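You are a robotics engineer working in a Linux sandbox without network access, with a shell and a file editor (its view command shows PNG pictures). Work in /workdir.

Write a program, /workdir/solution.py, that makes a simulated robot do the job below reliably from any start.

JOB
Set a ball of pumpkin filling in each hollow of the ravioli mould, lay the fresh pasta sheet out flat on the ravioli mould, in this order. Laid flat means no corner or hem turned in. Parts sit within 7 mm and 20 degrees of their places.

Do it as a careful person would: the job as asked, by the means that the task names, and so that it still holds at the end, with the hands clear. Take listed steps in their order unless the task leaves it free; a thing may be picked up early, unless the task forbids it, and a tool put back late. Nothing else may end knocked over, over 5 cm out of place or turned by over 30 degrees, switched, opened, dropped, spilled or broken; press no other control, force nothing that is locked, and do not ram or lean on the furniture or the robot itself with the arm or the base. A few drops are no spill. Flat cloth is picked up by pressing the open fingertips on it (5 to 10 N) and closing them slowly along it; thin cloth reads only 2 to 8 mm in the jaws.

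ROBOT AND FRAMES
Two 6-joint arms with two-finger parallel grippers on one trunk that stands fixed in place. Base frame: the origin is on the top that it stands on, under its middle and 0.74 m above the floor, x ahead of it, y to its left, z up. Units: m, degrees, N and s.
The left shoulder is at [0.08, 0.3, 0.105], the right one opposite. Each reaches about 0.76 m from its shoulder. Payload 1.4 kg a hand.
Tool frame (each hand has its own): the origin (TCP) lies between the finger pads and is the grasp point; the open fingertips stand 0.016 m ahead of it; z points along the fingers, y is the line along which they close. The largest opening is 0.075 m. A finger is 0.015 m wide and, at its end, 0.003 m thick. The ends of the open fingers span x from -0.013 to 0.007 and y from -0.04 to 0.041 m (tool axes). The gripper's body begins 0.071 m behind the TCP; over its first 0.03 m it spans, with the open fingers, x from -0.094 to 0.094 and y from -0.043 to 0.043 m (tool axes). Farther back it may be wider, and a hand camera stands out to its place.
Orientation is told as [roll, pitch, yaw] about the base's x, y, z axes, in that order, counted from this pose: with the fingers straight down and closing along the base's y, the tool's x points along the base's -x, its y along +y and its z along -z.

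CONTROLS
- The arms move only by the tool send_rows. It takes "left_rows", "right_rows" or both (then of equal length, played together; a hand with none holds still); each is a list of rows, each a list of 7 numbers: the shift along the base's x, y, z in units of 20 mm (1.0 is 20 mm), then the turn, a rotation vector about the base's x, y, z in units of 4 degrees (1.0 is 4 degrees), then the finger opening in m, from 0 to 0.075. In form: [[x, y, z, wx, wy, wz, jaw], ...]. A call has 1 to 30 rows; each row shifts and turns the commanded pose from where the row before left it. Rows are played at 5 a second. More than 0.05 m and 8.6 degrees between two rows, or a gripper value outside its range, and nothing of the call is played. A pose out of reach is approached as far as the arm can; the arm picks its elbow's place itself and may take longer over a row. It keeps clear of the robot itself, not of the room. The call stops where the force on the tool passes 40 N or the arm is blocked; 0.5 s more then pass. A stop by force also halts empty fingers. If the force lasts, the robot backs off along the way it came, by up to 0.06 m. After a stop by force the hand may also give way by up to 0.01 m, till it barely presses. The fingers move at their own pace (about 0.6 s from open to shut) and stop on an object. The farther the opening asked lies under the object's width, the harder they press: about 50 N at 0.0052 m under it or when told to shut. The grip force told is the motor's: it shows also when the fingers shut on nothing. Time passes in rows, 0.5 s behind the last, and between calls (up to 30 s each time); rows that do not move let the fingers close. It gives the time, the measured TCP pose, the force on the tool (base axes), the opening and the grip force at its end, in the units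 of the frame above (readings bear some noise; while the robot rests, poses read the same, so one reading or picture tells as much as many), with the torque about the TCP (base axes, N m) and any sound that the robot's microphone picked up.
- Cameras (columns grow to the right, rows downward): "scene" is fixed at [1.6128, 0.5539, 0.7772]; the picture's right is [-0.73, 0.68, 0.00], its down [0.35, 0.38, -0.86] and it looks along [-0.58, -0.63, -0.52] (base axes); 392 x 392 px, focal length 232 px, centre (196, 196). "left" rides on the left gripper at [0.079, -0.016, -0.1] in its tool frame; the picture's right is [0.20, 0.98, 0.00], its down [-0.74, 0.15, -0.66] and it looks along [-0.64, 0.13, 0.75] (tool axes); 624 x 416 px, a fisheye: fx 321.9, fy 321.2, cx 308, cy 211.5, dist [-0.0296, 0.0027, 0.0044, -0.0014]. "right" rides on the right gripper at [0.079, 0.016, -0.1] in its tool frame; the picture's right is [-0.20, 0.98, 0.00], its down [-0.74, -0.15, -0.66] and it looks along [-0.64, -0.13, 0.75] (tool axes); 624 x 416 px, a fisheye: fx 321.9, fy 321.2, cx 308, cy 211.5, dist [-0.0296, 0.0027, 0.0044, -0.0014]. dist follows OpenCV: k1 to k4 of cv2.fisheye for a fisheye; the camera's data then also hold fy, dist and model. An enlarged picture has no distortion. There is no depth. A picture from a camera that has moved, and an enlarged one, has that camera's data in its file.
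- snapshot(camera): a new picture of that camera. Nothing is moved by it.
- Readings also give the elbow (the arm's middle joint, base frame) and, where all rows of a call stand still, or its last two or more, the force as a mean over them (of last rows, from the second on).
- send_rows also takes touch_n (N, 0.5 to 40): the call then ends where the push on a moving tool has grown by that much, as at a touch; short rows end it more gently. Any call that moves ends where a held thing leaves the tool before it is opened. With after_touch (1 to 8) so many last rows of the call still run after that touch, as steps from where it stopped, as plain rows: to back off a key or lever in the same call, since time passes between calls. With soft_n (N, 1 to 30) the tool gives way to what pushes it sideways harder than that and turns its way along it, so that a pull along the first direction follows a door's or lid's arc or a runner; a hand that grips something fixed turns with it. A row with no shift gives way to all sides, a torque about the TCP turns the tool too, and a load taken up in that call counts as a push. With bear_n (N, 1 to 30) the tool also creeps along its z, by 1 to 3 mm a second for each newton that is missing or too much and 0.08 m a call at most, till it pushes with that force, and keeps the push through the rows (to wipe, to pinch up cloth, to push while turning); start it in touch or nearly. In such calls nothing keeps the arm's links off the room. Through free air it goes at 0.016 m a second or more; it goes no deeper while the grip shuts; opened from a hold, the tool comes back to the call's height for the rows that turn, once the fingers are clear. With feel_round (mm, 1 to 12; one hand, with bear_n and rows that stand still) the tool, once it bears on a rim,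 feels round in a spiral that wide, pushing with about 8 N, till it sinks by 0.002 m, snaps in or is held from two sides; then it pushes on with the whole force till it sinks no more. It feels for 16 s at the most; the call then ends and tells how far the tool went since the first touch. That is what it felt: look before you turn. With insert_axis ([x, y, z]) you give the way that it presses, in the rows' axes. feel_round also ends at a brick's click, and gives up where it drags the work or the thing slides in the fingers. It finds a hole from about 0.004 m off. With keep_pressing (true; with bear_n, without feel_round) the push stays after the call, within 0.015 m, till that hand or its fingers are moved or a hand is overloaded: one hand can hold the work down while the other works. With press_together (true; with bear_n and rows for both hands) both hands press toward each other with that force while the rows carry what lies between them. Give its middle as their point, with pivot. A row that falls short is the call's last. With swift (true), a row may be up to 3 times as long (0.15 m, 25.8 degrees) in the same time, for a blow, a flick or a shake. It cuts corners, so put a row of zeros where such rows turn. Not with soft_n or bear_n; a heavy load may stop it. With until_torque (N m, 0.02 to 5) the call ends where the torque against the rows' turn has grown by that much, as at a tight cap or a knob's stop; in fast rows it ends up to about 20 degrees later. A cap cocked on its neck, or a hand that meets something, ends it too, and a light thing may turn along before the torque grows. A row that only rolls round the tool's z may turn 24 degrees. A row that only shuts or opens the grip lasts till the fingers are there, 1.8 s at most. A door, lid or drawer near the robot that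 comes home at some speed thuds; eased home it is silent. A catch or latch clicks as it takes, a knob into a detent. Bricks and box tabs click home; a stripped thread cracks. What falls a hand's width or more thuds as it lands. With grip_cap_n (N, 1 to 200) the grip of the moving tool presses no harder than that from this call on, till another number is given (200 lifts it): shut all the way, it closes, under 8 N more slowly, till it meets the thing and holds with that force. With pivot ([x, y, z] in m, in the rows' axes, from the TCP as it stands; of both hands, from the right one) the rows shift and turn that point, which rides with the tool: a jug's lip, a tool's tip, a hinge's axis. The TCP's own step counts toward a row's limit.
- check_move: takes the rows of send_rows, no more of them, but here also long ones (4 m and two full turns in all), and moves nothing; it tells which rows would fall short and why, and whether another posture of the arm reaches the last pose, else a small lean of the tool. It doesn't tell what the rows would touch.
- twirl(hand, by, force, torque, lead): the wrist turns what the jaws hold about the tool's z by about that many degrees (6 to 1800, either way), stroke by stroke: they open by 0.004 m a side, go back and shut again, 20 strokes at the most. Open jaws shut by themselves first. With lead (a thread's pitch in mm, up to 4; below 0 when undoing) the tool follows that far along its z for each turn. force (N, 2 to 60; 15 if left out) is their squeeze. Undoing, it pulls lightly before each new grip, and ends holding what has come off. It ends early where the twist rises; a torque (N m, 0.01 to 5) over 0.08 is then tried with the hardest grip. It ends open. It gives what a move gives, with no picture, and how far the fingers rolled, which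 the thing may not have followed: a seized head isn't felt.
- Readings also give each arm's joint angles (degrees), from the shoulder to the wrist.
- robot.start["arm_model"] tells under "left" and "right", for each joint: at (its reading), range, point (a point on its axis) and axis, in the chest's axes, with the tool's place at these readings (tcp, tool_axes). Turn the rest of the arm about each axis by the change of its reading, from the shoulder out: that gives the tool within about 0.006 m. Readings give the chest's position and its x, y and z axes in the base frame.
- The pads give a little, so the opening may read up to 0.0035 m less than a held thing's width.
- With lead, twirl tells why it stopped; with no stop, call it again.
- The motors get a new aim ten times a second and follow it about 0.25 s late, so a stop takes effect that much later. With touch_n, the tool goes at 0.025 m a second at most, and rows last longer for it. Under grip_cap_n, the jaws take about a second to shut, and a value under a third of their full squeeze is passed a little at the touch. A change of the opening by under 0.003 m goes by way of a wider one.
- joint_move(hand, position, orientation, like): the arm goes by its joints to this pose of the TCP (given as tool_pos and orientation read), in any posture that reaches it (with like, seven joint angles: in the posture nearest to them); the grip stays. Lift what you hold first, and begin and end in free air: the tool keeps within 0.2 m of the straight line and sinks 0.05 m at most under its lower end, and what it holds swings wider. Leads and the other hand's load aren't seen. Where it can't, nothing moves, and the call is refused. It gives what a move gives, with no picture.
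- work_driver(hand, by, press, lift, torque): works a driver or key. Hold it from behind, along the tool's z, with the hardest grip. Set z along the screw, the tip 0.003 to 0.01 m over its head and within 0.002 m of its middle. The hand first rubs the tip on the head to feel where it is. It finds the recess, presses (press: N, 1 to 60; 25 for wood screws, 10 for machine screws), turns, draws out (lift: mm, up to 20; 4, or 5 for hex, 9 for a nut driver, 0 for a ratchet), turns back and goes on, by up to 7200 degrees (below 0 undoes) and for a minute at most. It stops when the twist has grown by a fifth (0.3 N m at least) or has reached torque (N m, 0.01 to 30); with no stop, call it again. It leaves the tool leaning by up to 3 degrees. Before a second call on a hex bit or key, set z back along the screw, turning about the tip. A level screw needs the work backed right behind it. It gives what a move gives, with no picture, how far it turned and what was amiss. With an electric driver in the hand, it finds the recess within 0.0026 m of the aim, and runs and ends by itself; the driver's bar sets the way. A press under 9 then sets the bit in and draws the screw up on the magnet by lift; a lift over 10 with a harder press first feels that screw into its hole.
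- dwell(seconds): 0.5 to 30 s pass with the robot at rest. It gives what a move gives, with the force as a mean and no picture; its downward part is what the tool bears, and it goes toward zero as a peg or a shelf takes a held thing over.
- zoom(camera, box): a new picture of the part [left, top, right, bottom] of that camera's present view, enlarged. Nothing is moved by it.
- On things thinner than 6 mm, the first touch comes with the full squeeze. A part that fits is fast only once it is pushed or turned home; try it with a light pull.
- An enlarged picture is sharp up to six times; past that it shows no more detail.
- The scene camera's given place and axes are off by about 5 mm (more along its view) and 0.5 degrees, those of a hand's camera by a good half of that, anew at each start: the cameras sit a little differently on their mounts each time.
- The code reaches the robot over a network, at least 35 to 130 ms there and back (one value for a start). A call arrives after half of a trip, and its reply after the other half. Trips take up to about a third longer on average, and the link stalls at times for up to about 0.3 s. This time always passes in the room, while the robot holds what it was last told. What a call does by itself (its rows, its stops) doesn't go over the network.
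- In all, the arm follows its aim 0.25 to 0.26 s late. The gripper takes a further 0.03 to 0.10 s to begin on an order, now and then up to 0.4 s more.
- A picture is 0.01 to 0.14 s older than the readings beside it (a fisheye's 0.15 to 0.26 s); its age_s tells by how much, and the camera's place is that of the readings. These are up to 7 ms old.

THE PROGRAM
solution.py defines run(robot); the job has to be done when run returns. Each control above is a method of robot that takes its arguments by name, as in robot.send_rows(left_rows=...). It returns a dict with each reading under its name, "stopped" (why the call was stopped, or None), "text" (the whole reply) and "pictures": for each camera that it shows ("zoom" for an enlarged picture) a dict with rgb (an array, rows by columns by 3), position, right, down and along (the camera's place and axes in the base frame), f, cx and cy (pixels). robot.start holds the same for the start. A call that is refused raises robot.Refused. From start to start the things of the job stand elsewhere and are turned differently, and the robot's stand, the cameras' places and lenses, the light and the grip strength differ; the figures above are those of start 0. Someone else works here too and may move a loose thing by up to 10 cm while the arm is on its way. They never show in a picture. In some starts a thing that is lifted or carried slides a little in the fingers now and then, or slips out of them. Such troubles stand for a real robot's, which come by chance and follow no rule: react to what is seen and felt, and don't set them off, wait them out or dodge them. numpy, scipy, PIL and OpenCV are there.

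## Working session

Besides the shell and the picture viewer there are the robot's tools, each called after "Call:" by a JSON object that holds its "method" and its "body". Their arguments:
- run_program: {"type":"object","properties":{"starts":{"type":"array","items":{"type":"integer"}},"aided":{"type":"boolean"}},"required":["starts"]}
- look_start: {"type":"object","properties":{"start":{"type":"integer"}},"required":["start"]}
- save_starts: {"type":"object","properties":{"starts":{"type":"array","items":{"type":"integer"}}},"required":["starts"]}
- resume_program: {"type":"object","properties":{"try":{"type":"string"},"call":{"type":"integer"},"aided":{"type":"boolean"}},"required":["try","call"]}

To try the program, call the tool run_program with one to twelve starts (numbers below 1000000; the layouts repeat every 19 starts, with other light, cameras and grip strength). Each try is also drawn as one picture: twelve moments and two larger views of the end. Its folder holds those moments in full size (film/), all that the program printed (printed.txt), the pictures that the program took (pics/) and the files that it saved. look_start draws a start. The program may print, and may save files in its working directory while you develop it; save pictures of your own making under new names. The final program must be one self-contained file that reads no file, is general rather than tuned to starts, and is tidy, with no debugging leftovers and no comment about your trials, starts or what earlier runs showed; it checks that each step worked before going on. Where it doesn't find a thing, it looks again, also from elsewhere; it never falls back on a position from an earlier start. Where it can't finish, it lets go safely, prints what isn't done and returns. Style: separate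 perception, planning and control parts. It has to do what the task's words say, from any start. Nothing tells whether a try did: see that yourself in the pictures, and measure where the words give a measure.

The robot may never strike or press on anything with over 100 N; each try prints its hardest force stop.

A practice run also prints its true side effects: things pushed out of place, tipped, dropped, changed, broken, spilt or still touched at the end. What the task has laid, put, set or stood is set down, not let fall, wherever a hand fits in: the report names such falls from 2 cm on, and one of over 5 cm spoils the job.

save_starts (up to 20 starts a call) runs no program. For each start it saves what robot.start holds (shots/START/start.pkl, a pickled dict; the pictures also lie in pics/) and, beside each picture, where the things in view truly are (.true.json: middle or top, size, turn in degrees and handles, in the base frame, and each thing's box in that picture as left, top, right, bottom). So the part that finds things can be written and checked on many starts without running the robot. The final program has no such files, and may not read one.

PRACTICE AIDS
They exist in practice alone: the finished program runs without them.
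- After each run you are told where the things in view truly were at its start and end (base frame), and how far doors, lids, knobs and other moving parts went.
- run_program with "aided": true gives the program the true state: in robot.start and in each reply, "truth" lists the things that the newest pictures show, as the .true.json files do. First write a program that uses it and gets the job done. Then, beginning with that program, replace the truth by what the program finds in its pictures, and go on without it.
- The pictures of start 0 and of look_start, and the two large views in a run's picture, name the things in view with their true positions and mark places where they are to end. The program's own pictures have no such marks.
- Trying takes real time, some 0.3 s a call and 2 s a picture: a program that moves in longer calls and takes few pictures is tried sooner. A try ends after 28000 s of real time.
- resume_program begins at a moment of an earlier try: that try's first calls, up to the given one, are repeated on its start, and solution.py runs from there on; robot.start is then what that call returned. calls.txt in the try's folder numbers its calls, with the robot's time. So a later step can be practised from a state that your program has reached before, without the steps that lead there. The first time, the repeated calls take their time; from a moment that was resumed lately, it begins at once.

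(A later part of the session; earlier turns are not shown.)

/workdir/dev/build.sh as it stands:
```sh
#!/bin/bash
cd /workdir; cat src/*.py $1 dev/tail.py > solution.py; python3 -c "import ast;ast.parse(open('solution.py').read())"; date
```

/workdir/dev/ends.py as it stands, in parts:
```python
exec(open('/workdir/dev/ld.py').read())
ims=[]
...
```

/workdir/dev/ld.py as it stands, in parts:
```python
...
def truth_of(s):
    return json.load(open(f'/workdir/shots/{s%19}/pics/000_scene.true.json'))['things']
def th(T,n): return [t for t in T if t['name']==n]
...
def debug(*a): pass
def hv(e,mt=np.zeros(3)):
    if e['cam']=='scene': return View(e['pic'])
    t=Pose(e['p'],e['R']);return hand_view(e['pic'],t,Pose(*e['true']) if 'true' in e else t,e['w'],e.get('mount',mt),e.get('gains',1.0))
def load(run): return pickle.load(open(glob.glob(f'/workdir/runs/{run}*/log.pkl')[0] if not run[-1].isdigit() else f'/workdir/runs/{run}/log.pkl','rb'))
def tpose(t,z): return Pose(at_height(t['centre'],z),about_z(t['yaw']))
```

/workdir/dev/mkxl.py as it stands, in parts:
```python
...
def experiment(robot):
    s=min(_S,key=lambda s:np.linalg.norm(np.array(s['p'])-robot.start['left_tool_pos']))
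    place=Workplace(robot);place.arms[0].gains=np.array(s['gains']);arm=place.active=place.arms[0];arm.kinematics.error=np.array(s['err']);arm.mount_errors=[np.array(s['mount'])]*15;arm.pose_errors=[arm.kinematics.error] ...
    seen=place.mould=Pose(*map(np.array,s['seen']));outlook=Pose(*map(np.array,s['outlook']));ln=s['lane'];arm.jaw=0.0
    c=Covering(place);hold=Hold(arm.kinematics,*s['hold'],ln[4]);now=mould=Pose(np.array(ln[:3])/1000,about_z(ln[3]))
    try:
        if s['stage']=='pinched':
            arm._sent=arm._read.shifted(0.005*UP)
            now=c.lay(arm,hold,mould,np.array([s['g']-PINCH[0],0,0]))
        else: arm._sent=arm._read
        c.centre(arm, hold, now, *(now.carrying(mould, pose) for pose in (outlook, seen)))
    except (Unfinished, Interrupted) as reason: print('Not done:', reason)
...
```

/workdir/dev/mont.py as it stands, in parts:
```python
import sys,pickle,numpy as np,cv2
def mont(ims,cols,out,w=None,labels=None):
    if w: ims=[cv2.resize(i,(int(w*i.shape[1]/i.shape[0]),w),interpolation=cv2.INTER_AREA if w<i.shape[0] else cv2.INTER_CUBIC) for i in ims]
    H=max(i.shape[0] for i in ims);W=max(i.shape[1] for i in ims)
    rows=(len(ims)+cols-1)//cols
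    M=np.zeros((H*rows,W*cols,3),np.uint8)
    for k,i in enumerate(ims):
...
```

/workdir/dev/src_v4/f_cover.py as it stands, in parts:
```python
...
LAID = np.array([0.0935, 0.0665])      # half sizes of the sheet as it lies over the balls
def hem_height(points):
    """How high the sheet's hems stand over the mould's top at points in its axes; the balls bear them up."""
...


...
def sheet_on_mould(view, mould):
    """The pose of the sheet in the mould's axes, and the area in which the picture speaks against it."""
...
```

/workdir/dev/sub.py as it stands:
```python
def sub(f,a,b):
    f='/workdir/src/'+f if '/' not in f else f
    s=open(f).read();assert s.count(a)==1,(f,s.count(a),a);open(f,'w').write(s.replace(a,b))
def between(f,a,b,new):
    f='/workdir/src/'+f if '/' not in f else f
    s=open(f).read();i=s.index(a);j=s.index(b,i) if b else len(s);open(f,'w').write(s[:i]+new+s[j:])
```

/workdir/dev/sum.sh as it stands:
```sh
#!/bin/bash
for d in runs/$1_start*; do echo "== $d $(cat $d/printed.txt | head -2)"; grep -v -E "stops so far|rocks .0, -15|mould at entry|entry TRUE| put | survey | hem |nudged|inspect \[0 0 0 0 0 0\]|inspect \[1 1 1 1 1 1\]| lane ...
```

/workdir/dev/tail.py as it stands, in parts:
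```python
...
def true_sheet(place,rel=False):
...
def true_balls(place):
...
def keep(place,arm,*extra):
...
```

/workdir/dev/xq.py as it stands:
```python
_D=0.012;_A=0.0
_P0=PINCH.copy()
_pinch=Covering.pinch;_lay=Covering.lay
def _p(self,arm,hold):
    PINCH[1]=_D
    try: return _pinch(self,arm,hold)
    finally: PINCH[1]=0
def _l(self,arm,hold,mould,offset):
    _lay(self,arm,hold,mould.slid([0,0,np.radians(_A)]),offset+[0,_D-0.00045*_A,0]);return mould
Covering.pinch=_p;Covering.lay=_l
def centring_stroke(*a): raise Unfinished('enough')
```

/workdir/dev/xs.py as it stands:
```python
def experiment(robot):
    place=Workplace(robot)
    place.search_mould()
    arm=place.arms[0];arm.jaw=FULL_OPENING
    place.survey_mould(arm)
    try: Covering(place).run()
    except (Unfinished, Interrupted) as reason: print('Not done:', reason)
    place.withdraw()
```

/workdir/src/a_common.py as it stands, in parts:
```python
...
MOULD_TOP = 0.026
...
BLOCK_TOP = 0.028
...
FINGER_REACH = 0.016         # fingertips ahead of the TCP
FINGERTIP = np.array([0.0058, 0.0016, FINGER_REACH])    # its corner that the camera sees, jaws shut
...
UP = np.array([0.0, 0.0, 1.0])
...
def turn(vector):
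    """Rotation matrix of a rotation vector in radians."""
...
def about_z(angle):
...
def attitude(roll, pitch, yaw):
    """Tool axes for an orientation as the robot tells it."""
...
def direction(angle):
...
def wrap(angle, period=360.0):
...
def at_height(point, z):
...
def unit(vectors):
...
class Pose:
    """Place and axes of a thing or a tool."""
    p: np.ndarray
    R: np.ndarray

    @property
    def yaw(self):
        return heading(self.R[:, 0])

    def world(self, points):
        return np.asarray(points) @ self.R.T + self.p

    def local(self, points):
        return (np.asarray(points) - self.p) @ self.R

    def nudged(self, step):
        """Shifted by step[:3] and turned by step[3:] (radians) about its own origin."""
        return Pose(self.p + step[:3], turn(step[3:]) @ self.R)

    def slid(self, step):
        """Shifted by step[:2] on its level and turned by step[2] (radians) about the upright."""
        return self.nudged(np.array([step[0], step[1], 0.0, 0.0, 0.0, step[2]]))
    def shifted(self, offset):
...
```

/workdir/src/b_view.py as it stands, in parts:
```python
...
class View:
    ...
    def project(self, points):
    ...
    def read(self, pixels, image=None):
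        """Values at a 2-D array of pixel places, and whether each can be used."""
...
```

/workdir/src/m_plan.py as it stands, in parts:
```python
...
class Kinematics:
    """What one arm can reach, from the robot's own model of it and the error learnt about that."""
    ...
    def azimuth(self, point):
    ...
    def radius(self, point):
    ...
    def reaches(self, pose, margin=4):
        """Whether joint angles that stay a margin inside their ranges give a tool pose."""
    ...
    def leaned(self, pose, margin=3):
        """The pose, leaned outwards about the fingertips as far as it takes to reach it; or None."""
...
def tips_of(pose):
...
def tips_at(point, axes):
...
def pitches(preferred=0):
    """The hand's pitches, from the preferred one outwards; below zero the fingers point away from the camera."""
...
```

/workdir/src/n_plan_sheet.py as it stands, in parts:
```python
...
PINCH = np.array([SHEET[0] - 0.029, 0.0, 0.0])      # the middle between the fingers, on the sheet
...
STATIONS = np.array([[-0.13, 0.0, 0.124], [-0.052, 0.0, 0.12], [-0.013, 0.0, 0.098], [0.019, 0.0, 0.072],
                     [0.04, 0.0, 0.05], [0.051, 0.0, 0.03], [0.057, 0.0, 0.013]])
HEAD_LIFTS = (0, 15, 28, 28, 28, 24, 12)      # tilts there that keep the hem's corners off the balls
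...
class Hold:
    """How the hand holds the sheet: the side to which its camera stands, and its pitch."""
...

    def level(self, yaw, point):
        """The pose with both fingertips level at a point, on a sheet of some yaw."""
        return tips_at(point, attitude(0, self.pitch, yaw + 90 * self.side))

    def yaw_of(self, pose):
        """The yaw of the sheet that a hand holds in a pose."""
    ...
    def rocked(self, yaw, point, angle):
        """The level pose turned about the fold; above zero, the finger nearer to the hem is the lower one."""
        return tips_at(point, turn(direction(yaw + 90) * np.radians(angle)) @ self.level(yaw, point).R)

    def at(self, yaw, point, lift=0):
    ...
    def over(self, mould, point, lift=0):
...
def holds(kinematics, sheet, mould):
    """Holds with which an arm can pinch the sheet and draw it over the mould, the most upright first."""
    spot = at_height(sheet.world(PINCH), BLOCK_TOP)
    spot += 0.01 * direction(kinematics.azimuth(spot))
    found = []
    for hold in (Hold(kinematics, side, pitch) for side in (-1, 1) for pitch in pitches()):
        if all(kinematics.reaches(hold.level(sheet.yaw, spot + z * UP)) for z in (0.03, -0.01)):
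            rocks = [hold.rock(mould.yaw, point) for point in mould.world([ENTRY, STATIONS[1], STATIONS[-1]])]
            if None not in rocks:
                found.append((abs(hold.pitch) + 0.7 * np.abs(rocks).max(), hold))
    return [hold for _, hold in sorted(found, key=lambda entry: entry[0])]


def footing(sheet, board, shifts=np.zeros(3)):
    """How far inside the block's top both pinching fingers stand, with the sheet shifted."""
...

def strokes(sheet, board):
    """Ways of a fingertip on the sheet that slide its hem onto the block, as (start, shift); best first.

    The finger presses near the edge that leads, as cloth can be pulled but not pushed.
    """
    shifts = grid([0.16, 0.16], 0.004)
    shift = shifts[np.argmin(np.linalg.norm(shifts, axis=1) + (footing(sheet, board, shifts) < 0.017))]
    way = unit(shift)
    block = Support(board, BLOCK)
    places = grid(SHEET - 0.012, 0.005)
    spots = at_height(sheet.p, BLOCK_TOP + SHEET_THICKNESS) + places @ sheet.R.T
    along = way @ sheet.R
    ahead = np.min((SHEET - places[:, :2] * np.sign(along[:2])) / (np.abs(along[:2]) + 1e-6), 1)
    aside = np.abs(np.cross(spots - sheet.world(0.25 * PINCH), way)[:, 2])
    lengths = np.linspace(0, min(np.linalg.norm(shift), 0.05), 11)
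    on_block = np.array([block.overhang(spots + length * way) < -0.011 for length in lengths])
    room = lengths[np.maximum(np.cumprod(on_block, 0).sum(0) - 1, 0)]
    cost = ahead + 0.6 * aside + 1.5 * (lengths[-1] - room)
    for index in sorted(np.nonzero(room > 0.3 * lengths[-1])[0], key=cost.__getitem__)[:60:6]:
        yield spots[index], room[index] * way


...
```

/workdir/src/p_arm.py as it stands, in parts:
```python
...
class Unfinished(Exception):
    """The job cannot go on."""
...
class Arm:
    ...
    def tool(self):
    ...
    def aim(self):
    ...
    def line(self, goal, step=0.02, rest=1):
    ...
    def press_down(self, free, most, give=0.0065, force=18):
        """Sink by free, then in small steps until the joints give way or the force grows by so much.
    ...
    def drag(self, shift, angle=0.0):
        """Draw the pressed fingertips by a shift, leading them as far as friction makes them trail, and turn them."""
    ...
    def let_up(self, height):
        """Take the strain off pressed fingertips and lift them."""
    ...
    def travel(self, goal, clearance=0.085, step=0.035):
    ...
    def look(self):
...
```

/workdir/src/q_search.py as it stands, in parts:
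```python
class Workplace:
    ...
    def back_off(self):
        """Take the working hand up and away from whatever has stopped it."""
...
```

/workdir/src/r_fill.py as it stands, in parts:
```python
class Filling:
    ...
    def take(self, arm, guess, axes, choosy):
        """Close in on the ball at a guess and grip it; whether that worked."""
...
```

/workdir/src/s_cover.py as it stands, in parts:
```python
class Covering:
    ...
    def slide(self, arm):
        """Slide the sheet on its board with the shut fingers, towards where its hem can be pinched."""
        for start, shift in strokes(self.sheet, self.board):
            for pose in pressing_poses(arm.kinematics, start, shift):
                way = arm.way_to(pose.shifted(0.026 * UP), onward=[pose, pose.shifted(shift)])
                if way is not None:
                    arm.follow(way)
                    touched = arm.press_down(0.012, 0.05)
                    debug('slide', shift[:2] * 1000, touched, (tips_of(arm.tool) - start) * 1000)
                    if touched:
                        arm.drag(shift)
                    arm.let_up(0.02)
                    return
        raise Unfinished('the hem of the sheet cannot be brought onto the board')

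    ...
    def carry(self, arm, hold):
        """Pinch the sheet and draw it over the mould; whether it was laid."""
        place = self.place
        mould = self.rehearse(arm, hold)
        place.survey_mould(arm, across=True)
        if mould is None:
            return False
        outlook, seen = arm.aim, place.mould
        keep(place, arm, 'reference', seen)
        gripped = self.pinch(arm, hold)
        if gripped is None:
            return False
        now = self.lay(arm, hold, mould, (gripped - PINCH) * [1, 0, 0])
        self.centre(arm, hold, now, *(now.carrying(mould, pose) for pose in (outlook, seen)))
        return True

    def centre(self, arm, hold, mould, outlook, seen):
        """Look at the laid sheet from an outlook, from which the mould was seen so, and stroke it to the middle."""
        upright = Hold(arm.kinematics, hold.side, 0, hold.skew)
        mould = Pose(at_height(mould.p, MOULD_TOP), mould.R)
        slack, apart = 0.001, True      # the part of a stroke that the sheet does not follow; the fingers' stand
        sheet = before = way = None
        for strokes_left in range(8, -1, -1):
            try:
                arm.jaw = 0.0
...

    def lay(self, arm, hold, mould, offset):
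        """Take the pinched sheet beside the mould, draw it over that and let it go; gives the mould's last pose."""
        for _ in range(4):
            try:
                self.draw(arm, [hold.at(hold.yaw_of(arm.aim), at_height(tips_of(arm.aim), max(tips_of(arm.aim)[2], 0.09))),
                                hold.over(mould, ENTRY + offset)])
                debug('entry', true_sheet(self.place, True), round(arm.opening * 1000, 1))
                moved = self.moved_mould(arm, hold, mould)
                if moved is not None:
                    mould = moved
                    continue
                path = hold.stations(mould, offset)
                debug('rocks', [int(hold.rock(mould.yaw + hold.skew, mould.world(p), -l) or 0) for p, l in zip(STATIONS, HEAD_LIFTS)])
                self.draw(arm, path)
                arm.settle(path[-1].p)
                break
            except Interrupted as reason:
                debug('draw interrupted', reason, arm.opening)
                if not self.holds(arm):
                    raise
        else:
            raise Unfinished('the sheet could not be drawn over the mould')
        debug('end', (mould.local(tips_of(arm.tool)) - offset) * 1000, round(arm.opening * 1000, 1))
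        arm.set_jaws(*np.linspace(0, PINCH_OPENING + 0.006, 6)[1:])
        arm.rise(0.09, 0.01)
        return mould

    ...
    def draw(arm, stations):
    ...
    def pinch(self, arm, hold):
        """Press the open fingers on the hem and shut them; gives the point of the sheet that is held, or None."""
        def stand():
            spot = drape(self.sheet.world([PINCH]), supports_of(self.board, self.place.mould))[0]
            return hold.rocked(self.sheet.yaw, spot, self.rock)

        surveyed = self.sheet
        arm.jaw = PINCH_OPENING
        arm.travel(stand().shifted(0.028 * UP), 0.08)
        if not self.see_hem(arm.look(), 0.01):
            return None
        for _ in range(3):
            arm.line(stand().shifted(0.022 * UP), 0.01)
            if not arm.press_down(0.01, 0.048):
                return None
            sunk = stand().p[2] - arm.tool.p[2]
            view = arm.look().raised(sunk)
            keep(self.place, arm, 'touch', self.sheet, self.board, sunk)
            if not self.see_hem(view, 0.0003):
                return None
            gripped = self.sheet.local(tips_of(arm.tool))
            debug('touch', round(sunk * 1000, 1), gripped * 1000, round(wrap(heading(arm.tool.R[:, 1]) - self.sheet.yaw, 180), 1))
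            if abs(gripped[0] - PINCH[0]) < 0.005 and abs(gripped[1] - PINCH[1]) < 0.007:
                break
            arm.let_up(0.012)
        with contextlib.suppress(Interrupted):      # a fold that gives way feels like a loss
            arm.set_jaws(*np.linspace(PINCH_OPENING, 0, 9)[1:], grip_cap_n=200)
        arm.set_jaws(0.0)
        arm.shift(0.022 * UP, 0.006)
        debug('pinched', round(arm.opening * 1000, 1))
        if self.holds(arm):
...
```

```bash
cd /workdir; sed -i 's/^_D=.*/_D=0.0;_A=-13.0/' dev/xq.py; dev/build.sh "dev/xs.py dev/xq.py"
```

```text
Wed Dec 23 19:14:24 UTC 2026
```

Call:
{"method": "resume_program", "body": {"try": "047_start44", "call": 221, "aided": true}}

```text
start 44: the program ran to its end; ended at 341 s after 60 calls; force stops 0; side effects: none; picture: runs/049_start44/film.png
truly, at the start (base frame, m): ravioli mould middle [0.396, 0.1, 0.013], turned 42.0 degrees; pumpkin filling ball middle [0.171, -0.208, 0.018], turned 57.0 degrees; pumpkin filling ball middle [0.21, -0.15, 0.018], turned 10.0 degrees; pumpkin filling ball middle [0.254, -0.1, 0.018], turned -111.0 degrees; pumpkin filling ball middle [0.115, -0.158, 0.018], turned -44.0 degrees; pumpkin filling ball middle [0.151, -0.107, 0.018], turned -165.0 degrees; pumpkin filling ball middle [0.195, -0.056, 0.018], turned 49.0 degrees; fresh pasta sheet middle [0.598, 0.287, 0.024], its own corners [[0.578, 0.18, 0.001], [0.703, 0.309, 0.001], [0.617, 0.396, 0.029], [0.494, 0.266, 0.001]], 98% lying open; ravioli mould top [0.396, 0.1, 0.026], turned 42.0 degrees; pasta board middle [0.615, 0.334, 0.014], turned 76.0 degrees; white platter middle [0.183, -0.129, 0.006], turned 52.0 degrees
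truly, at the end (base frame, m): ravioli mould middle [0.395, 0.099, 0.013], turned 42.0 degrees; fresh pasta sheet middle [0.388, 0.104, 0.033], its own corners [[0.366, -0.008, 0.027], [0.497, 0.127, 0.029], [0.401, 0.21, 0.022], [0.298, 0.102, 0.031]], 93% lying open; ravioli mould top [0.395, 0.099, 0.026], turned 42.0 degrees; white platter middle [0.183, -0.129, 0.006], turned 52.0 degrees
Not done: enough
```

```bash
cd /workdir; dev/sum.sh 049 200 | grep -v resync; grep -h "entry TRUE" runs/04[89]*/dbg.txt
```

```text
== runs/049_start44 Not done: enough
[7 261s] gains [102.6 100. 99.8]
[11 273s] sheet [640.4 312.9] -143.3 footing 19 TRUE [637,313,24] -139.0 h
[12 273s] hold left 1 -36 [0, 0, 0, 0, 0, 0, 0]
[35 302s] bears 7.4 10.7
[36 302s] touch 1.8 [65.9 5.1 7.7] 1.3
[39 308s] pinched 2.7
[42 314s] mould not seen at entry
[53 333s] laid [ 5.2 -9.6] 5 151 TRUE [2,-8,7] [[93,60,1],[-95,47,3],[-79,-78,-4],[70,-67,5]] 0.93 top 0.049
[43 321s] entry TRUE [-158,8,85] [[-130,70,136],[-181,68,-5],[-153,-58,0],[-105,-27,141]] 0.25 top 0.18 2.9
[41 314s] entry TRUE [-148,30,79] [[-111,103,119],[-158,67,-24],[-121,-47,13],[-139,-20,136]] 0.22 top 0.173 2.7
```

```bash
cd /workdir; python3 - <<'EOF'
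exec(open('dev/sub.py').read())
sub('n_plan_sheet.py','''    def level(self, yaw, point):
        """The pose with both fingertips level at a point, on a sheet of some yaw."""
        return tips_at(point, attitude(0, self.pitch, yaw + 90 * self.side))
''','''    @property
    def toe(self):
        """Where the fingers meet the sheet, in tool axes: pitched, they do so with their lower corners."""
        return np.array([FINGERTIP[0] * np.clip(-self.pitch / 20, -1, 1), 0.0, FINGER_REACH])

    def level(self, yaw, point):
        """The pose with both fingertips level at a point, on a sheet of some yaw."""
        return self.rocked(yaw, point, 0)
''')
sub('n_plan_sheet.py','''        return tips_at(point, turn(direction(yaw + 90) * np.radians(angle)) @ self.level(yaw, point).R)
''','''        axes = turn(direction(yaw + 90) * np.radians(angle)) @ attitude(0, self.pitch, yaw + 90 * self.side)
        return Pose(point - axes @ self.toe, axes)
''')
sub('s_cover.py','''                self.draw(arm, [hold.at(hold.yaw_of(arm.aim), at_height(tips_of(arm.aim), max(tips_of(arm.aim)[2], 0.09))),
''','''                held = arm.aim.world(hold.toe)
                self.draw(arm, [hold.at(hold.yaw_of(arm.aim), at_height(held, max(held[2], 0.09))),
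''')
sub('s_cover.py','gripped = self.sheet.local(tips_of(arm.tool))','gripped = self.sheet.local(arm.tool.world(hold.toe))')
sub('s_cover.py','abs(gripped[1] - PINCH[1]) < 0.007','abs(gripped[1]) < 0.005')
sub('s_cover.py',"debug('end', (mould.local(tips_of(arm.tool)) - offset)","debug('end', (mould.local(arm.tool.world(hold.toe)) - offset)")
EOF
echo "def centring_stroke(*a): raise Unfinished('enough')" > dev/xq.py; dev/build.sh "dev/xs.py dev/xq.py"
```

```text
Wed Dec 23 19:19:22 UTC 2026
```

Call:
{"method": "resume_program", "body": {"try": "047_start44", "call": 221, "aided": true}}

```text
start 44: the program ran to its end; ended at 288 s after 20 calls; force stops 0; side effects: none; picture: runs/050_start44/film.png
truly, at the start (base frame, m): ravioli mould middle [0.396, 0.1, 0.013], turned 42.0 degrees; pumpkin filling ball middle [0.171, -0.208, 0.018], turned 57.0 degrees; pumpkin filling ball middle [0.21, -0.15, 0.018], turned 10.0 degrees; pumpkin filling ball middle [0.254, -0.1, 0.018], turned -111.0 degrees; pumpkin filling ball middle [0.115, -0.158, 0.018], turned -44.0 degrees; pumpkin filling ball middle [0.151, -0.107, 0.018], turned -165.0 degrees; pumpkin filling ball middle [0.195, -0.056, 0.018], turned 49.0 degrees; fresh pasta sheet middle [0.598, 0.287, 0.024], its own corners [[0.578, 0.18, 0.001], [0.703, 0.309, 0.001], [0.617, 0.396, 0.029], [0.494, 0.266, 0.001]], 98% lying open; ravioli mould top [0.396, 0.1, 0.026], turned 42.0 degrees; pasta board middle [0.615, 0.334, 0.014], turned 76.0 degrees; white platter middle [0.183, -0.129, 0.006], turned 52.0 degrees
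truly, at the end (base frame, m): ravioli mould middle [0.395, 0.099, 0.013], turned 42.0 degrees; pumpkin filling ball middle [0.461, 0.118, 0.021], turned 111.0 degrees; pumpkin filling ball middle [0.416, 0.076, 0.021], turned 47.0 degrees; pumpkin filling ball middle [0.422, 0.163, 0.021], turned -68.0 degrees; pumpkin filling ball middle [0.372, 0.034, 0.021], turned -2.0 degrees; pumpkin filling ball middle [0.376, 0.122, 0.021], turned -117.0 degrees; pumpkin filling ball middle [0.328, 0.08, 0.021], turned 80.0 degrees; fresh pasta sheet middle [0.637, 0.313, 0.024], its own corners [[0.608, 0.201, 0.026], [0.745, 0.325, 0.001], [0.668, 0.421, 0.029], [0.527, 0.303, 0.022]], 100% lying open; ravioli mould top [0.395, 0.099, 0.026], turned 42.0 degrees; white platter middle [0.183, -0.129, 0.006], turned 52.0 degrees
Not done: no hand can draw the sheet onto the mould
```

```bash
cd /workdir; cat runs/050*/dbg.txt | grep -v resync | cut -c1-200
```

```text
[7 262s] gains [102.6 100.   99.8]
[7 262s] survey left [400.2 103.2  26. ] 40.0
[11 276s] sheet [642.1 313.7] -143.4 footing 19 TRUE [637,313,24] -139.0 h
```

```bash
cd /workdir; cat > /tmp/t2.py <<'EOF'
exec(open('dev/ld.py').read())
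k=Kinematics(pickle.load(open('shots/0/start.pkl','rb'))['arm_model']['left'],np.array([0,0,0.105]))
for err in (np.zeros((2,3)),np.array([[0,0,0.0006],[-0.024,-0.046,0]]),np.array([[0,0,0.0006],[0.015,0.069,0]])):
  k.error=err
  for yaw in (-155,-143.4,-135,-125,-115):
    spot=np.array([0.589,0.274,BLOCK_TOP]);row=[]
    for z,r in ((0.03,0.01),(0.022,0.004),(0.01,0.004),(0.0,0.004),(0,0)):
        row.append(next((p for p in range(0,-70,-1) if k.reaches(Hold(k,1,p).level(yaw,spot+z*UP+r*direction(k.azimuth(spot))))),None))
    print(err[1],yaw,row)
EOF
python3 /tmp/t2.py
```

```text
[0. 0. 0.] -155 [-41, -37, -34, -32, -30]
[0. 0. 0.] -143.4 [-32, -29, -28, -26, -25]
[0. 0. 0.] -135 [-29, -27, -25, -24, -23]
[0. 0. 0.] -125 [-27, -25, -23, -22, -21]
[0. 0. 0.] -115 [-26, -23, -22, -21, -21]
[-0. -0.  0.] -155 [-47, -42, -40, -38, -36]
[-0. -0.  0.] -143.4 [-36, -33, -31, -30, -29]
[-0. -0.  0.] -135 [-32, -30, -28, -27, -26]
[-0. -0.  0.] -125 [-30, -27, -26, -25, -24]
[-0. -0.  0.] -115 [-28, -26, -25, -24, -23]
[0.  0.1 0. ] -155 [-33, -28, -26, -24, -22]
[0.  0.1 0. ] -143.4 [-26, -23, -22, -20, -19]
[0.  0.1 0. ] -135 [-24, -21, -20, -19, -18]
[0.  0.1 0. ] -125 [-22, -20, -19, -18, -17]
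[0.  0.1 0. ] -115 [-22, -19, -18, -17, -16]
```

```bash
cd /workdir; python3 - <<'EOF'
exec(open('dev/sub.py').read())
sub('n_plan_sheet.py','''    spot += 0.01 * direction(kinematics.azimuth(spot))
    found = []
    for hold in (Hold(kinematics, side, pitch) for side in (-1, 1) for pitch in pitches()):
        if all(kinematics.reaches(hold.level(sheet.yaw, spot + z * UP)) for z in (0.03, -0.01)):''','''    spot += 0.004 * direction(kinematics.azimuth(spot))
    found = []
    for hold in (Hold(kinematics, side, pitch) for side in (-1, 1) for pitch in range(-45, 34, 3)):
        if all(kinematics.reaches(hold.level(sheet.yaw, spot + z * UP), 2) for z in (0.025, -0.01)):''')
sub('s_cover.py','''        arm.travel(stand().shifted(0.028 * UP), 0.08)
''','''        above = stand().shifted(0.028 * UP)
        arm.travel(arm.kinematics.leaned(above, 2) or above, 0.08)
''')
sub('n_plan_sheet.py','def strokes(sheet, board):','def strokes(kinematics, sheet, board):')
sub('n_plan_sheet.py','''    The finger presses near the edge that leads, as cloth can be pulled but not pushed.
''','''    The finger presses near the edge that leads, as cloth can be pulled but not pushed. A far sheet is drawn
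    a little off its middle, so that it turns square to the arm, which then reaches it more easily.
''')
sub('n_plan_sheet.py','''    aside = np.abs(np.cross(spots - sheet.world(0.25 * PINCH), way)[:, 2])
''','''    askew = wrap(kinematics.azimuth(sheet.p) + 90 - sheet.yaw, 180) * (kinematics.radius(sheet.p) > 0.5)
    aside = np.abs(np.cross(spots - sheet.world(0.25 * PINCH), way)[:, 2] - 0.0003 * askew)
''')
sub('s_cover.py','in strokes(self.sheet, self.board):','in strokes(arm.kinematics, self.sheet, self.board):')
EOF
dev/build.sh "dev/xs.py dev/xq.py"; cat > /tmp/t3.py <<'EOF'
exec(open('dev/ld.py').read())
k=Kinematics(pickle.load(open('shots/0/start.pkl','rb'))['arm_model']['left'],np.array([0,0,0.105]))
for s in range(19):
    T=truth_of(s);b=th(T,'pasta board');sh=th(T,'fresh pasta sheet')
    if not b or sh[0]['centre'][0]<0.4: continue
    board=tpose(b[0],BLOCK_TOP);sheet=Pose(np.array([0.598,0.287,0.02]),about_z(-137))
    f=footing(sheet,board)
    if f<0.008:
        st,sf=next(strokes(k,sheet,board));print(s,round(f*1000),sheet.local(st)[:2]*1000,sf[:2]*1000,'lever',round(np.cross(st-sheet.world(0.25*PINCH),unit(sf))[2]*1000))
EOF
python3 /tmp/t3.py
```

```text
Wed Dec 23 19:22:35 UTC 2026
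3 -15 [-80. -10.] [20. 32.] lever 15
5 7 [45. 50.] [10.8  0. ] lever 56
6 -20 [-80. -40.] [36. 32.] lever -42
8 4 [ 15. -50.] [-12.   8.] lever 13
10 -1 [-35. -50.] [-4. 24.] lever 15
11 -14 [-80.   0.] [20. 24.] lever 12
12 -58 [-15. -50.] [-15.8  47.4] lever 8
15 -16 [-80. -40.] [12. 40.] lever 14
16 5 [-80.  45.] [12.  4.] lever 1
17 -22 [ 35. -45.] [-4. 40.] lever -42
18 -3 [-80. -10.] [28. 12.] lever -42
```

Call:
{"method": "resume_program", "body": {"try": "047_start44", "call": 221, "aided": true}}

```text
start 44: the program ran to its end; ended at 341 s after 59 calls; force stops 0; side effects: none; picture: runs/051_start44/film.png
truly, at the start (base frame, m): ravioli mould middle [0.396, 0.1, 0.013], turned 42.0 degrees; pumpkin filling ball middle [0.171, -0.208, 0.018], turned 57.0 degrees; pumpkin filling ball middle [0.21, -0.15, 0.018], turned 10.0 degrees; pumpkin filling ball middle [0.254, -0.1, 0.018], turned -111.0 degrees; pumpkin filling ball middle [0.115, -0.158, 0.018], turned -44.0 degrees; pumpkin filling ball middle [0.151, -0.107, 0.018], turned -165.0 degrees; pumpkin filling ball middle [0.195, -0.056, 0.018], turned 49.0 degrees; fresh pasta sheet middle [0.598, 0.287, 0.024], its own corners [[0.578, 0.18, 0.001], [0.703, 0.309, 0.001], [0.617, 0.396, 0.029], [0.494, 0.266, 0.001]], 98% lying open; ravioli mould top [0.396, 0.1, 0.026], turned 42.0 degrees; pasta board middle [0.615, 0.334, 0.014], turned 76.0 degrees; white platter middle [0.183, -0.129, 0.006], turned 52.0 degrees
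truly, at the end (base frame, m): ravioli mould middle [0.395, 0.099, 0.013], turned 42.0 degrees; fresh pasta sheet middle [0.396, 0.096, 0.033], its own corners [[0.382, -0.011, 0.028], [0.506, 0.116, 0.027], [0.413, 0.203, 0.027], [0.294, 0.08, 0.027]], 94% lying open; ravioli mould top [0.395, 0.099, 0.026], turned 42.0 degrees; white platter middle [0.183, -0.129, 0.006], turned 52.0 degrees
Not done: enough
```

```bash
cd /workdir; cat runs/051*/dbg.txt | grep -v resync | cut -c1-200
```

```text
[7 261s] gains [102.6 100.   99.8]
[7 261s] survey left [400.4 103.5  26. ] 40.1
[11 273s] sheet [642.1 313.7] -143.4 footing 19 TRUE [637,313,24] -139.0 h
[12 273s] hold left 1 -33 [0, 0, 0, 0, 0, 0, 0]
[18 284s] lane [402.4 101.4  22.6] -138.5 skew -0.5 [ 3.   0.  -1.3]
[21 287s] survey left [401.3 104.6  25.8] -139.8
[24 291s]    hem [0.2 1.6 0. ] 0.0 0.97
[35 303s] bears 6.6 9.5
[36 303s]    hem [0.6 1.6 0. ] -0.0 0.96
[36 303s] touch 4.1 [65.4 -1.4  5.4] 0.0
[39 310s] pinched 2.7
[41 315s] entry TRUE [-160,7,86] [[-134,75,142],[-160,66,-6],[-177,-60,4],[-122,-45,144]] 0.18 top 0.181 2.7
[42 315s]    mould not seen at entry
[42 315s] rocks [0, -15, -28, -28, -28, -24, -12]
[46 326s] end [57.3  0.1 13. ] 2.7
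[52 333s] laid [3.1 3.6] 2 126 TRUE [1,3,7] [[83,73,2],[-94,62,1],[-83,-65,1],[88,-53,1]] 0.94 top 0.046 -0,1,z21,t0 0,-0,z21,t0 1,-2,z21,t0 1,-2,z21,t0 1,-1,z21,t0 -1,-0,z21,t0
```

```bash
cd /workdir; python3 - <<'EOF'
exec(open('dev/ld.py').read())
ims=[]
for r in ('048_start44','049_start44','051_start44'):
    L=load(r);i=[i for i,e in enumerate(L) if e.get('extra') and e['extra'][0]=='laid'][0]
    ims.append(np.vstack([cv2.resize(L[i]['pic']['rgb'][:260,130:490],None,fx=1.25,fy=1.25),cv2.resize(L[i+1]['pic']['rgb'],(450,450))]))
cv2.imwrite('pics/m.png',np.hstack(ims)[...,::-1])
EOF
```

```text
(no output)
```

View /workdir/pics/m.png

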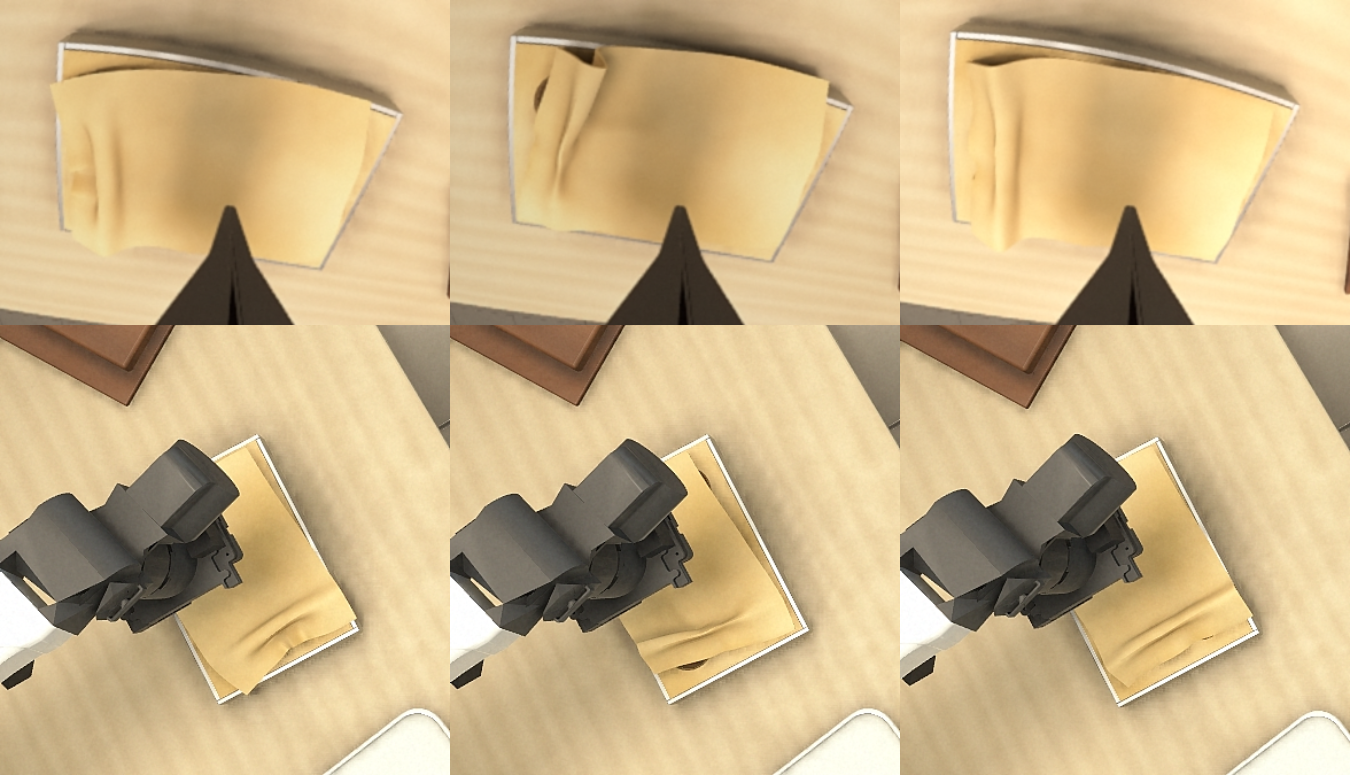

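```bash
cd /workdir; for f in $(grep -l -E "nudge \[(7|6)[0-9]\.[0-9]? +0\. " runs/03*/dbg.txt); do echo $f; grep -E "laid|nudge " $f | cut -c1-150 | head -7; done; grep -h -o -E "\]\] 0\.[0-9]+ top 0\.[0-9]+" <(for f in runs/03[0-9]*/dbg.txt; do grep -m1 " laid " $f; done) | tr '\n' ' '
```

```text
runs/030_start4/dbg.txt
[227 236s] laid [-7.9 -2.3] 2 423 TRUE [-9,1,6] [[83,70,1],[-105,58,-2],[-94,-70,0],[45,-36,-9]] 0.96 top 0.044 1,-1,z21,t0 -4,0,z21,t0
[235 246s] nudge [70.1  0.   0. ] [7.9 0.  0. ] [72.4 -0.9  2. ]
[245 254s] laid [-9.  -1.3] 2 563 TRUE [-11,2,6] [[81,72,0],[-108,59,-3],[-95,-69,0],[45,-31,-12]] 0.96 top 0.043 1,-1,z21,t0 -4,0,z21,t0
[253 264s] nudge [69.  0.  0.] [9. 0. 0.] [70.6 -0.   2.5]
[262 272s] laid [-8.  -1.3] 2 532 TRUE [-11,3,6] [[80,75,-1],[-108,59,-3],[-94,-70,1],[44,-25,-11]] 0.97 top 0.042 2,-1,z21,t0 -3,1,z21,t0
[270 282s] nudge [70.  0.  0.] [8. 0. 0.] [71.7 -0.2  3.2]
[280 291s] laid [-7.  -0.2] 2 531 TRUE [-9,5,6] [[81,76,-2],[-107,59,-2],[-92,-68,1],[44,-22,-8]] 0.97 top 0.042 1,-1,z21,t0 -3,1,z21,t0
runs/031_start4/dbg.txt
[17 236s] laid [-7.9 -2.4] 3 57 TRUE [-8,1,5] [[82,71,0],[-105,58,-2],[-93,-70,0],[79,-43,-6]] 1.0 top 0.038 
[23 244s] nudge [70.1  0.   0. ] [7.9 0.  0. ] [71.9 -0.   3. ]
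[32 252s] laid [-6.8 -2.5] 4 68 TRUE [-6,2,6] [[83,75,-1],[-105,56,-2],[-89,-71,0],[78,-45,-5]] 1.0 top 0.039 
[39 260s] nudge [71.2  0.   0. ] [6.8 0.  0. ] [72.5 -0.3  2.5]
[48 268s] laid [-5.8 -2.4] 4 71 TRUE [-6,1,5] [[83,75,-2],[-106,56,-2],[-89,-72,0],[76,-43,-8]] 1.0 top 0.037 
[55 277s] nudge [72.2  0.   0. ] [5.8 0.  0. ] [73.2 -0.2  2.4]
[63 284s] laid [-5.9 -1.4] 4 76 TRUE [-5,2,6] [[82,76,-2],[-106,56,-2],[-88,-71,0],[79,-43,-4]] 1.0 top 0.039 
runs/033_start4/dbg.txt
[16 236s] laid [-7.9 -2.3] 2 0 TRUE [-7,1,5] [[83,70,0],[-105,59,-2],[-92,-68,0],[80,-48,-8]] 0.99 top 0.042 
[23 244s] nudge [70.1  0.   0. ] [7.9 0.  0. ] [72.2 -1.3  2.6]
[33 253s] laid [-7.8 -2.6] 4 3 TRUE [-8,0,5] [[80,73,0],[-107,56,-3],[-93,-71,0],[80,-49,-8]] 1.0 top 0.04 
[40 262s] nudge [70.2  0.   0. ] [7.8 0.  0. ] [71.5 -2.3  2.3]
[50 271s] laid [-3.8 -3.3] 4 11 TRUE [-3,1,5] [[85,74,-1],[-104,55,-1],[-87,-72,-1],[77,-41,-13]] 1.0 top 0.037 
]] 0.98 top 0.043 ]] 0.98 top 0.043 ]] 0.96 top 0.044 ]] 0.97 top 0.044 ]] 0.98 top 0.044 ]] 0.96 top 0.049 ]] 0.97 top 0.044 ]] 0.99 top 0.042 ]] 0.99 top 0.042 ]] 0.99 top 0.043 ]] 0.98 top 0.042 ]] 0.97 top 0.043 ]] 0.98 top 0.045 ]] 0.98 top 0.044 ]] 0.97 top 0.046 ]] 0.98 top 0.044 ]] 0.92 top 0.053 
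```

```bash
cd /workdir; python3 - <<'EOF'
exec(open('dev/sub.py').read())
between('s_cover.py','    def centre(self','    def lay(self','''    def tidy(self, arm, hold, mould, outlook, seen):
        """Smooth the laid sheet and stroke it to the middle, looking from an outlook whence the mould was seen so."""
        upright = Hold(arm.kinematics, hold.side, 0, hold.skew)
        mould = Pose(at_height(mould.p, MOULD_TOP), mould.R)
        centring = Centring()
        for strokes_left in range(9, -1, -1):
            sheet = None
            try:
                arm.jaw = 0.0
                arm.travel(arm.kinematics.leaned(outlook) or outlook)
                sheet, amiss = sheet_on_mould(arm.look(), seen)
                keep(self.place, arm, 'laid', seen)
                debug('laid', sheet.p[:2] * 1000, round(sheet.yaw), round(amiss * 1e6), true_sheet(self.place, True), true_balls(self.place))
                stroke = centring.next_stroke(sheet) if strokes_left else None
                if stroke is None:
                    break
                start, shift, angle, arm.jaw = stroke
                arm.travel(upright.over(mould, start + 0.024 * UP), MOULD_TOP + 0.04)
                if arm.press_down(0.015, 0.04, 0.005, 9):
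                    debug('nudge', start * 1000, shift * 1000, round(angle), round(arm.jaw * 1000), mould.local(tips_of(arm.tool)) * 1000, arm.force)
                    arm.drag(mould.R @ shift, angle)
                    debug('nudged', mould.local(tips_of(arm.tool)) * 1000, arm.force)
                arm.let_up(0.025)
            except Interrupted as reason:
                debug('nudge interrupted', reason)
                self.place.back_off()
        if sheet is None or np.linalg.norm(sheet.p) > 0.007 or abs(sheet.yaw) > 20 or amiss > 600e-6:
            raise Unfinished('the sheet is not seen to lie flat on the middle of the mould')

''')
sub('s_cover.py','self.centre(arm','self.tidy(arm')
between('n_plan_sheet.py','def centring_stroke',None,'''class Centring:
    """Strokes of the fingertips that smooth a laid sheet and draw it to the middle of the mould.

    They keep between the hollows and near the edge that leads. All is told in the mould's axes.
    """

    def __init__(self):
        self.count = 0
        self.slack = 0.001         # the part of a stroke that the sheet does not follow
        self.apart = True          # whether the fingers stand apart to draw sideways
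        self.last = None           # the sheet's place before the last stroke, and that stroke's way

    def next_stroke(self, sheet):
        """The stroke for a sheet that lies so, as (start, shift, turn, opening); None if it lies well."""
        self.count += 1
        if self.count == 1:
            return self.smoothing(sheet)
        early = self.count < 5
        if np.linalg.norm(sheet.p) < (0.0035 if early else 0.0045) and abs(sheet.yaw) < (10 if early else 15):
            return None
        if self.last is not None:
            before, way = self.last
            self.slack = np.clip(self.slack - 0.6 * np.clip(sheet.p @ way, before @ way, 0.006), -0.002, 0.008)
            self.apart ^= bool(abs(way[1]) > 0.3 and sheet.p @ way < 0.7 * before @ way)
        x, y, _ = -sheet.p
        lengthwise = abs(x) > abs(y) and (abs(sheet.yaw) < 9 or abs(x) > 0.01)
        start, shift, angle, opening = (self.lengthwise if lengthwise else self.sideways)(sheet)
        self.last = sheet.p, unit(shift)
        return start, shift + self.slack * unit(shift), angle, opening

    @staticmethod
    def smoothing(sheet):
        """Draw out the ridge that the pinch has left beside the leading hem."""
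        x = np.clip(sheet.p[0], -0.02, 0.008)
        return np.array([LAID[0] - 0.022 + x, 0.0, 0.0]), np.array([max(0.008 - x, 0.005), 0.0, 0.0]), 0.0, 0.0

    @staticmethod
    def lengthwise(sheet):
        x = np.clip(-sheet.p[0], -0.022, 0.022)
        return np.array([np.copysign(LAID[0] - 0.018 - abs(x), x), 0.0, 0.0]), np.array([x, 0.0, 0.0]), 0.0, 0.0

    def sideways(self, sheet):
        """This governs the sheet's turn too: by the fingers' own if they stand apart, else by the end they take."""
        shift = np.clip(-sheet.p, -0.022, 0.022)
        angle = -np.clip(sheet.yaw, -10, 10) * (self.apart and abs(sheet.yaw) > 5)
        start = np.array([0.0, np.copysign(LAID[1] - 0.022 - abs(shift[1]), shift[1]), 0.0])
        shift += about_z(angle) @ start - start
        shift[0] = np.clip(shift[0], -0.012, 0.012)
        start[0] = -shift[0] / 2 - (0.0 if self.apart else np.copysign(0.031, sheet.yaw * start[1]))
        return start, shift, angle, 0.059 if self.apart else 0.0
''')
sub('n_plan_sheet.py','[0.04, 0.0, 0.05], [0.051, 0.0, 0.03], [0.057, 0.0, 0.013]])','[0.039, 0.0, 0.05], [0.049, 0.0, 0.03], [0.054, 0.0, 0.013]])')
EOF
sed -i 's/c\.centre(/c.tidy(/' dev/mkxl.py; dev/build.sh "dev/xs.py"
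```

```text
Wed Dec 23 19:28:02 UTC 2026
```

Call:
{"method": "resume_program", "body": {"try": "047_start44", "call": 221, "aided": true}}

```text
start 44: the program ran to its end; ended at 370 s after 88 calls; force stops 0; side effects: none; picture: runs/052_start44/film.png
truly, at the start (base frame, m): ravioli mould middle [0.396, 0.1, 0.013], turned 42.0 degrees; pumpkin filling ball middle [0.171, -0.208, 0.018], turned 57.0 degrees; pumpkin filling ball middle [0.21, -0.15, 0.018], turned 10.0 degrees; pumpkin filling ball middle [0.254, -0.1, 0.018], turned -111.0 degrees; pumpkin filling ball middle [0.115, -0.158, 0.018], turned -44.0 degrees; pumpkin filling ball middle [0.151, -0.107, 0.018], turned -165.0 degrees; pumpkin filling ball middle [0.195, -0.056, 0.018], turned 49.0 degrees; fresh pasta sheet middle [0.598, 0.287, 0.024], its own corners [[0.578, 0.18, 0.001], [0.703, 0.309, 0.001], [0.617, 0.396, 0.029], [0.494, 0.266, 0.001]], 98% lying open; ravioli mould top [0.396, 0.1, 0.026], turned 42.0 degrees; pasta board middle [0.615, 0.334, 0.014], turned 76.0 degrees; white platter middle [0.183, -0.129, 0.006], turned 52.0 degrees
truly, at the end (base frame, m): ravioli mould middle [0.395, 0.099, 0.013], turned 42.0 degrees; fresh pasta sheet middle [0.399, 0.102, 0.032], its own corners [[0.378, -0.01, 0.027], [0.511, 0.123, 0.025], [0.418, 0.211, 0.026], [0.292, 0.081, 0.027]], 100% lying open; ravioli mould top [0.395, 0.099, 0.026], turned 42.0 degrees; white platter middle [0.183, -0.129, 0.006], turned 52.0 degrees
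```

```bash
cd /workdir; cat runs/052*/dbg.txt | grep -E "touch|pinched|laid|nudge" | cut -c1-150
```

```text
[36 302s] touch 4.4 [66.3 -1.   5. ] 0.5
[39 308s] pinched 2.0
[53 332s] laid [-2.9  2.2] 4 3 TRUE [-6,2,6] [[85,69,0],[-103,60,-1],[-91,-67,1],[88,-52,5]] 0.98 top 0.041 -0,1,z21,t0 0,-0,z21,t0 1,-2,z21,t0 1,-2,z
[59 340s] nudge [68.6  0.   0. ] [10.9  0.   0. ] 0 0 [67.1 -0.8  4.3] [ 2.5 -2.2  9.6]
[61 343s] nudged [76.9 -1.1  4.8] [ 4.6 -1.1  7.3]
[66 347s] laid [-3.9  1.9] 4 0 TRUE [-6,1,6] [[85,71,0],[-103,60,-1],[-92,-68,1],[88,-55,1]] 0.99 top 0.039 -0,1,z21,t0 0,-0,z21,t0 1,-2,z21,t0 1,-3,z
[72 355s] nudge [71.6  0.   0. ] [4.9 0.  0. ] 0 0 [70.2 -0.1  4.4] [ 2.  -1.6  8.6]
[74 357s] nudged [73.5 -0.1  4.5] [2.7 0.  6.4]
[80 362s] laid [-2.8  0.8] 5 0 TRUE [-5,0,6] [[86,70,1],[-102,60,-1],[-92,-68,0],[89,-56,1]] 1.0 top 0.039 -0,1,z21,t0 0,-0,z21,t0 1,-2,z21,t0 1,-3,z2
```

```bash
cd /workdir; cat > dev/laid.py <<'EOF'
exec(open('/workdir/dev/ld.py').read())
ims=[]
for r in sys.argv[1:]:
    L=load(r)
    for e in [e for e in L if e.get('extra') and e['extra'][0]=='laid']:
        v=hv(e);m=Pose(*e['extra'][1]);x,y=np.meshgrid(np.arange(-0.125,0.125,0.0006),np.arange(0.09,-0.09,-0.0006))
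        P=np.dstack([x,y,0*x]);P[...,2]=hem_height(P)
        im=v.read(v.project(m.world(P)))[0];im=np.clip((im-0.45*np.median(im,(0,1)))*190/np.median(im[...,0])/0.55,0,255).astype(np.uint8).copy()
        for a in (-0.1,-0.09,0.09,0.1): cv2.line(im,(int((a+0.125)/0.0006),140),(int((a+0.125)/0.0006),160),(255,0,0),1)
        cv2.putText(im,r[:3]+r[9:]+' '+e['tag'],(4,14),0,0.5,(255,0,0),1);ims.append(im)
while len(ims)%3: ims.append(ims[0]*0)
cv2.imwrite('/workdir/pics/m.png',np.vstack([np.hstack(ims[i:i+3]) for i in range(0,len(ims),3)])[...,::-1])
EOF
python3 dev/laid.py 052_start44 040_start23
```

```text
(no output)
```

View /workdir/pics/m.png

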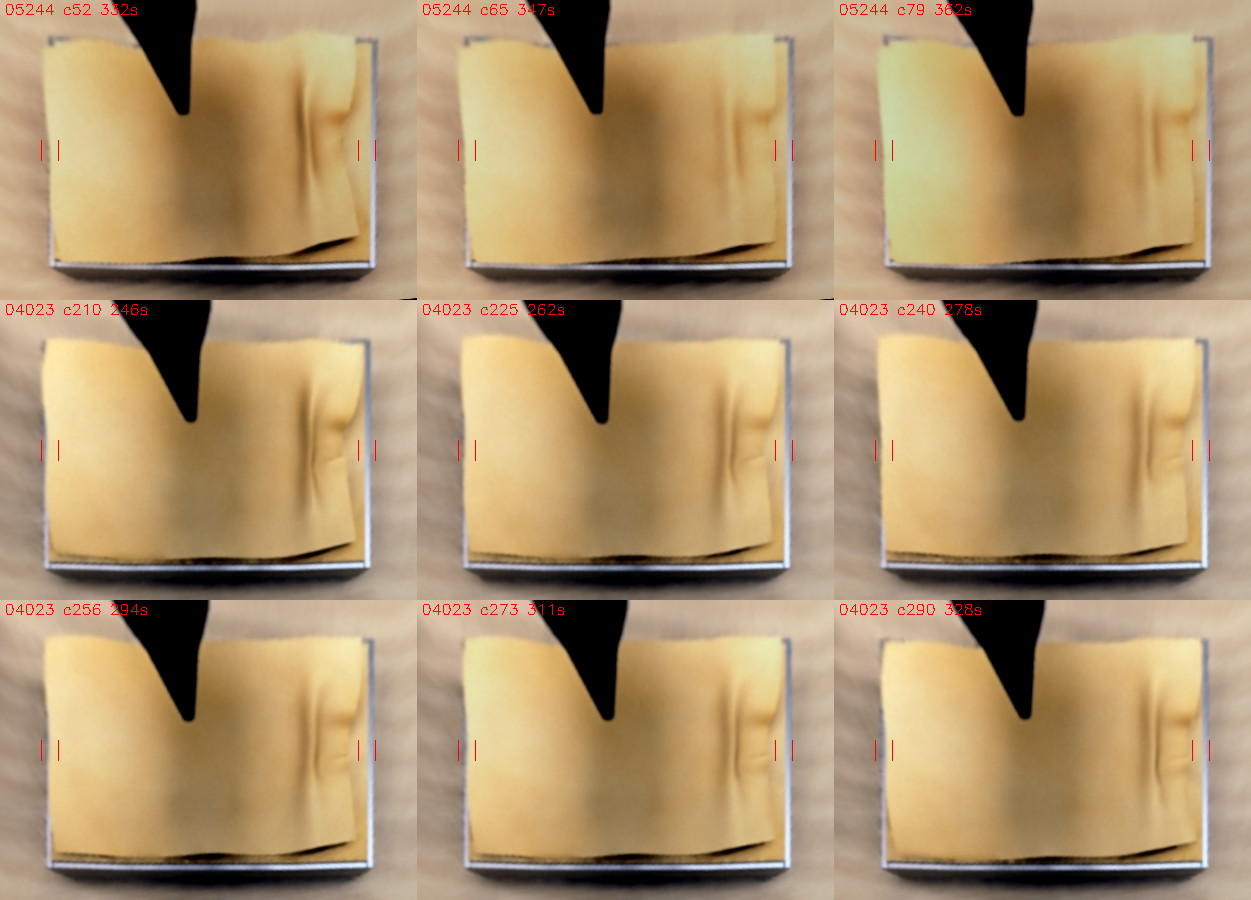

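```bash
cd /workdir; python3 - <<'EOF'
exec(open('dev/sub.py').read())
sub('n_plan_sheet.py','[0.039, 0.0, 0.05], [0.049, 0.0, 0.03], [0.054, 0.0, 0.013]])','[0.04, 0.0, 0.05], [0.051, 0.0, 0.03], [0.057, 0.0, 0.013]])')
sub('n_plan_sheet.py','np.array([LAID[0] - 0.022 + x, 0.0, 0.0]), np.array([max(0.008 - x, 0.005), 0.0, 0.0])','np.array([LAID[0] - 0.025 + x, 0.0, 0.0]), np.array([max(0.013 - x, 0.01), 0.0, 0.0])')
sub('n_plan_sheet.py','x = np.clip(sheet.p[0], -0.02, 0.008)','x = np.clip(sheet.p[0], -0.02, 0.006)')
EOF
dev/build.sh; cp -r src dev/src_v5
```

```text
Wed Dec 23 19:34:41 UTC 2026
```

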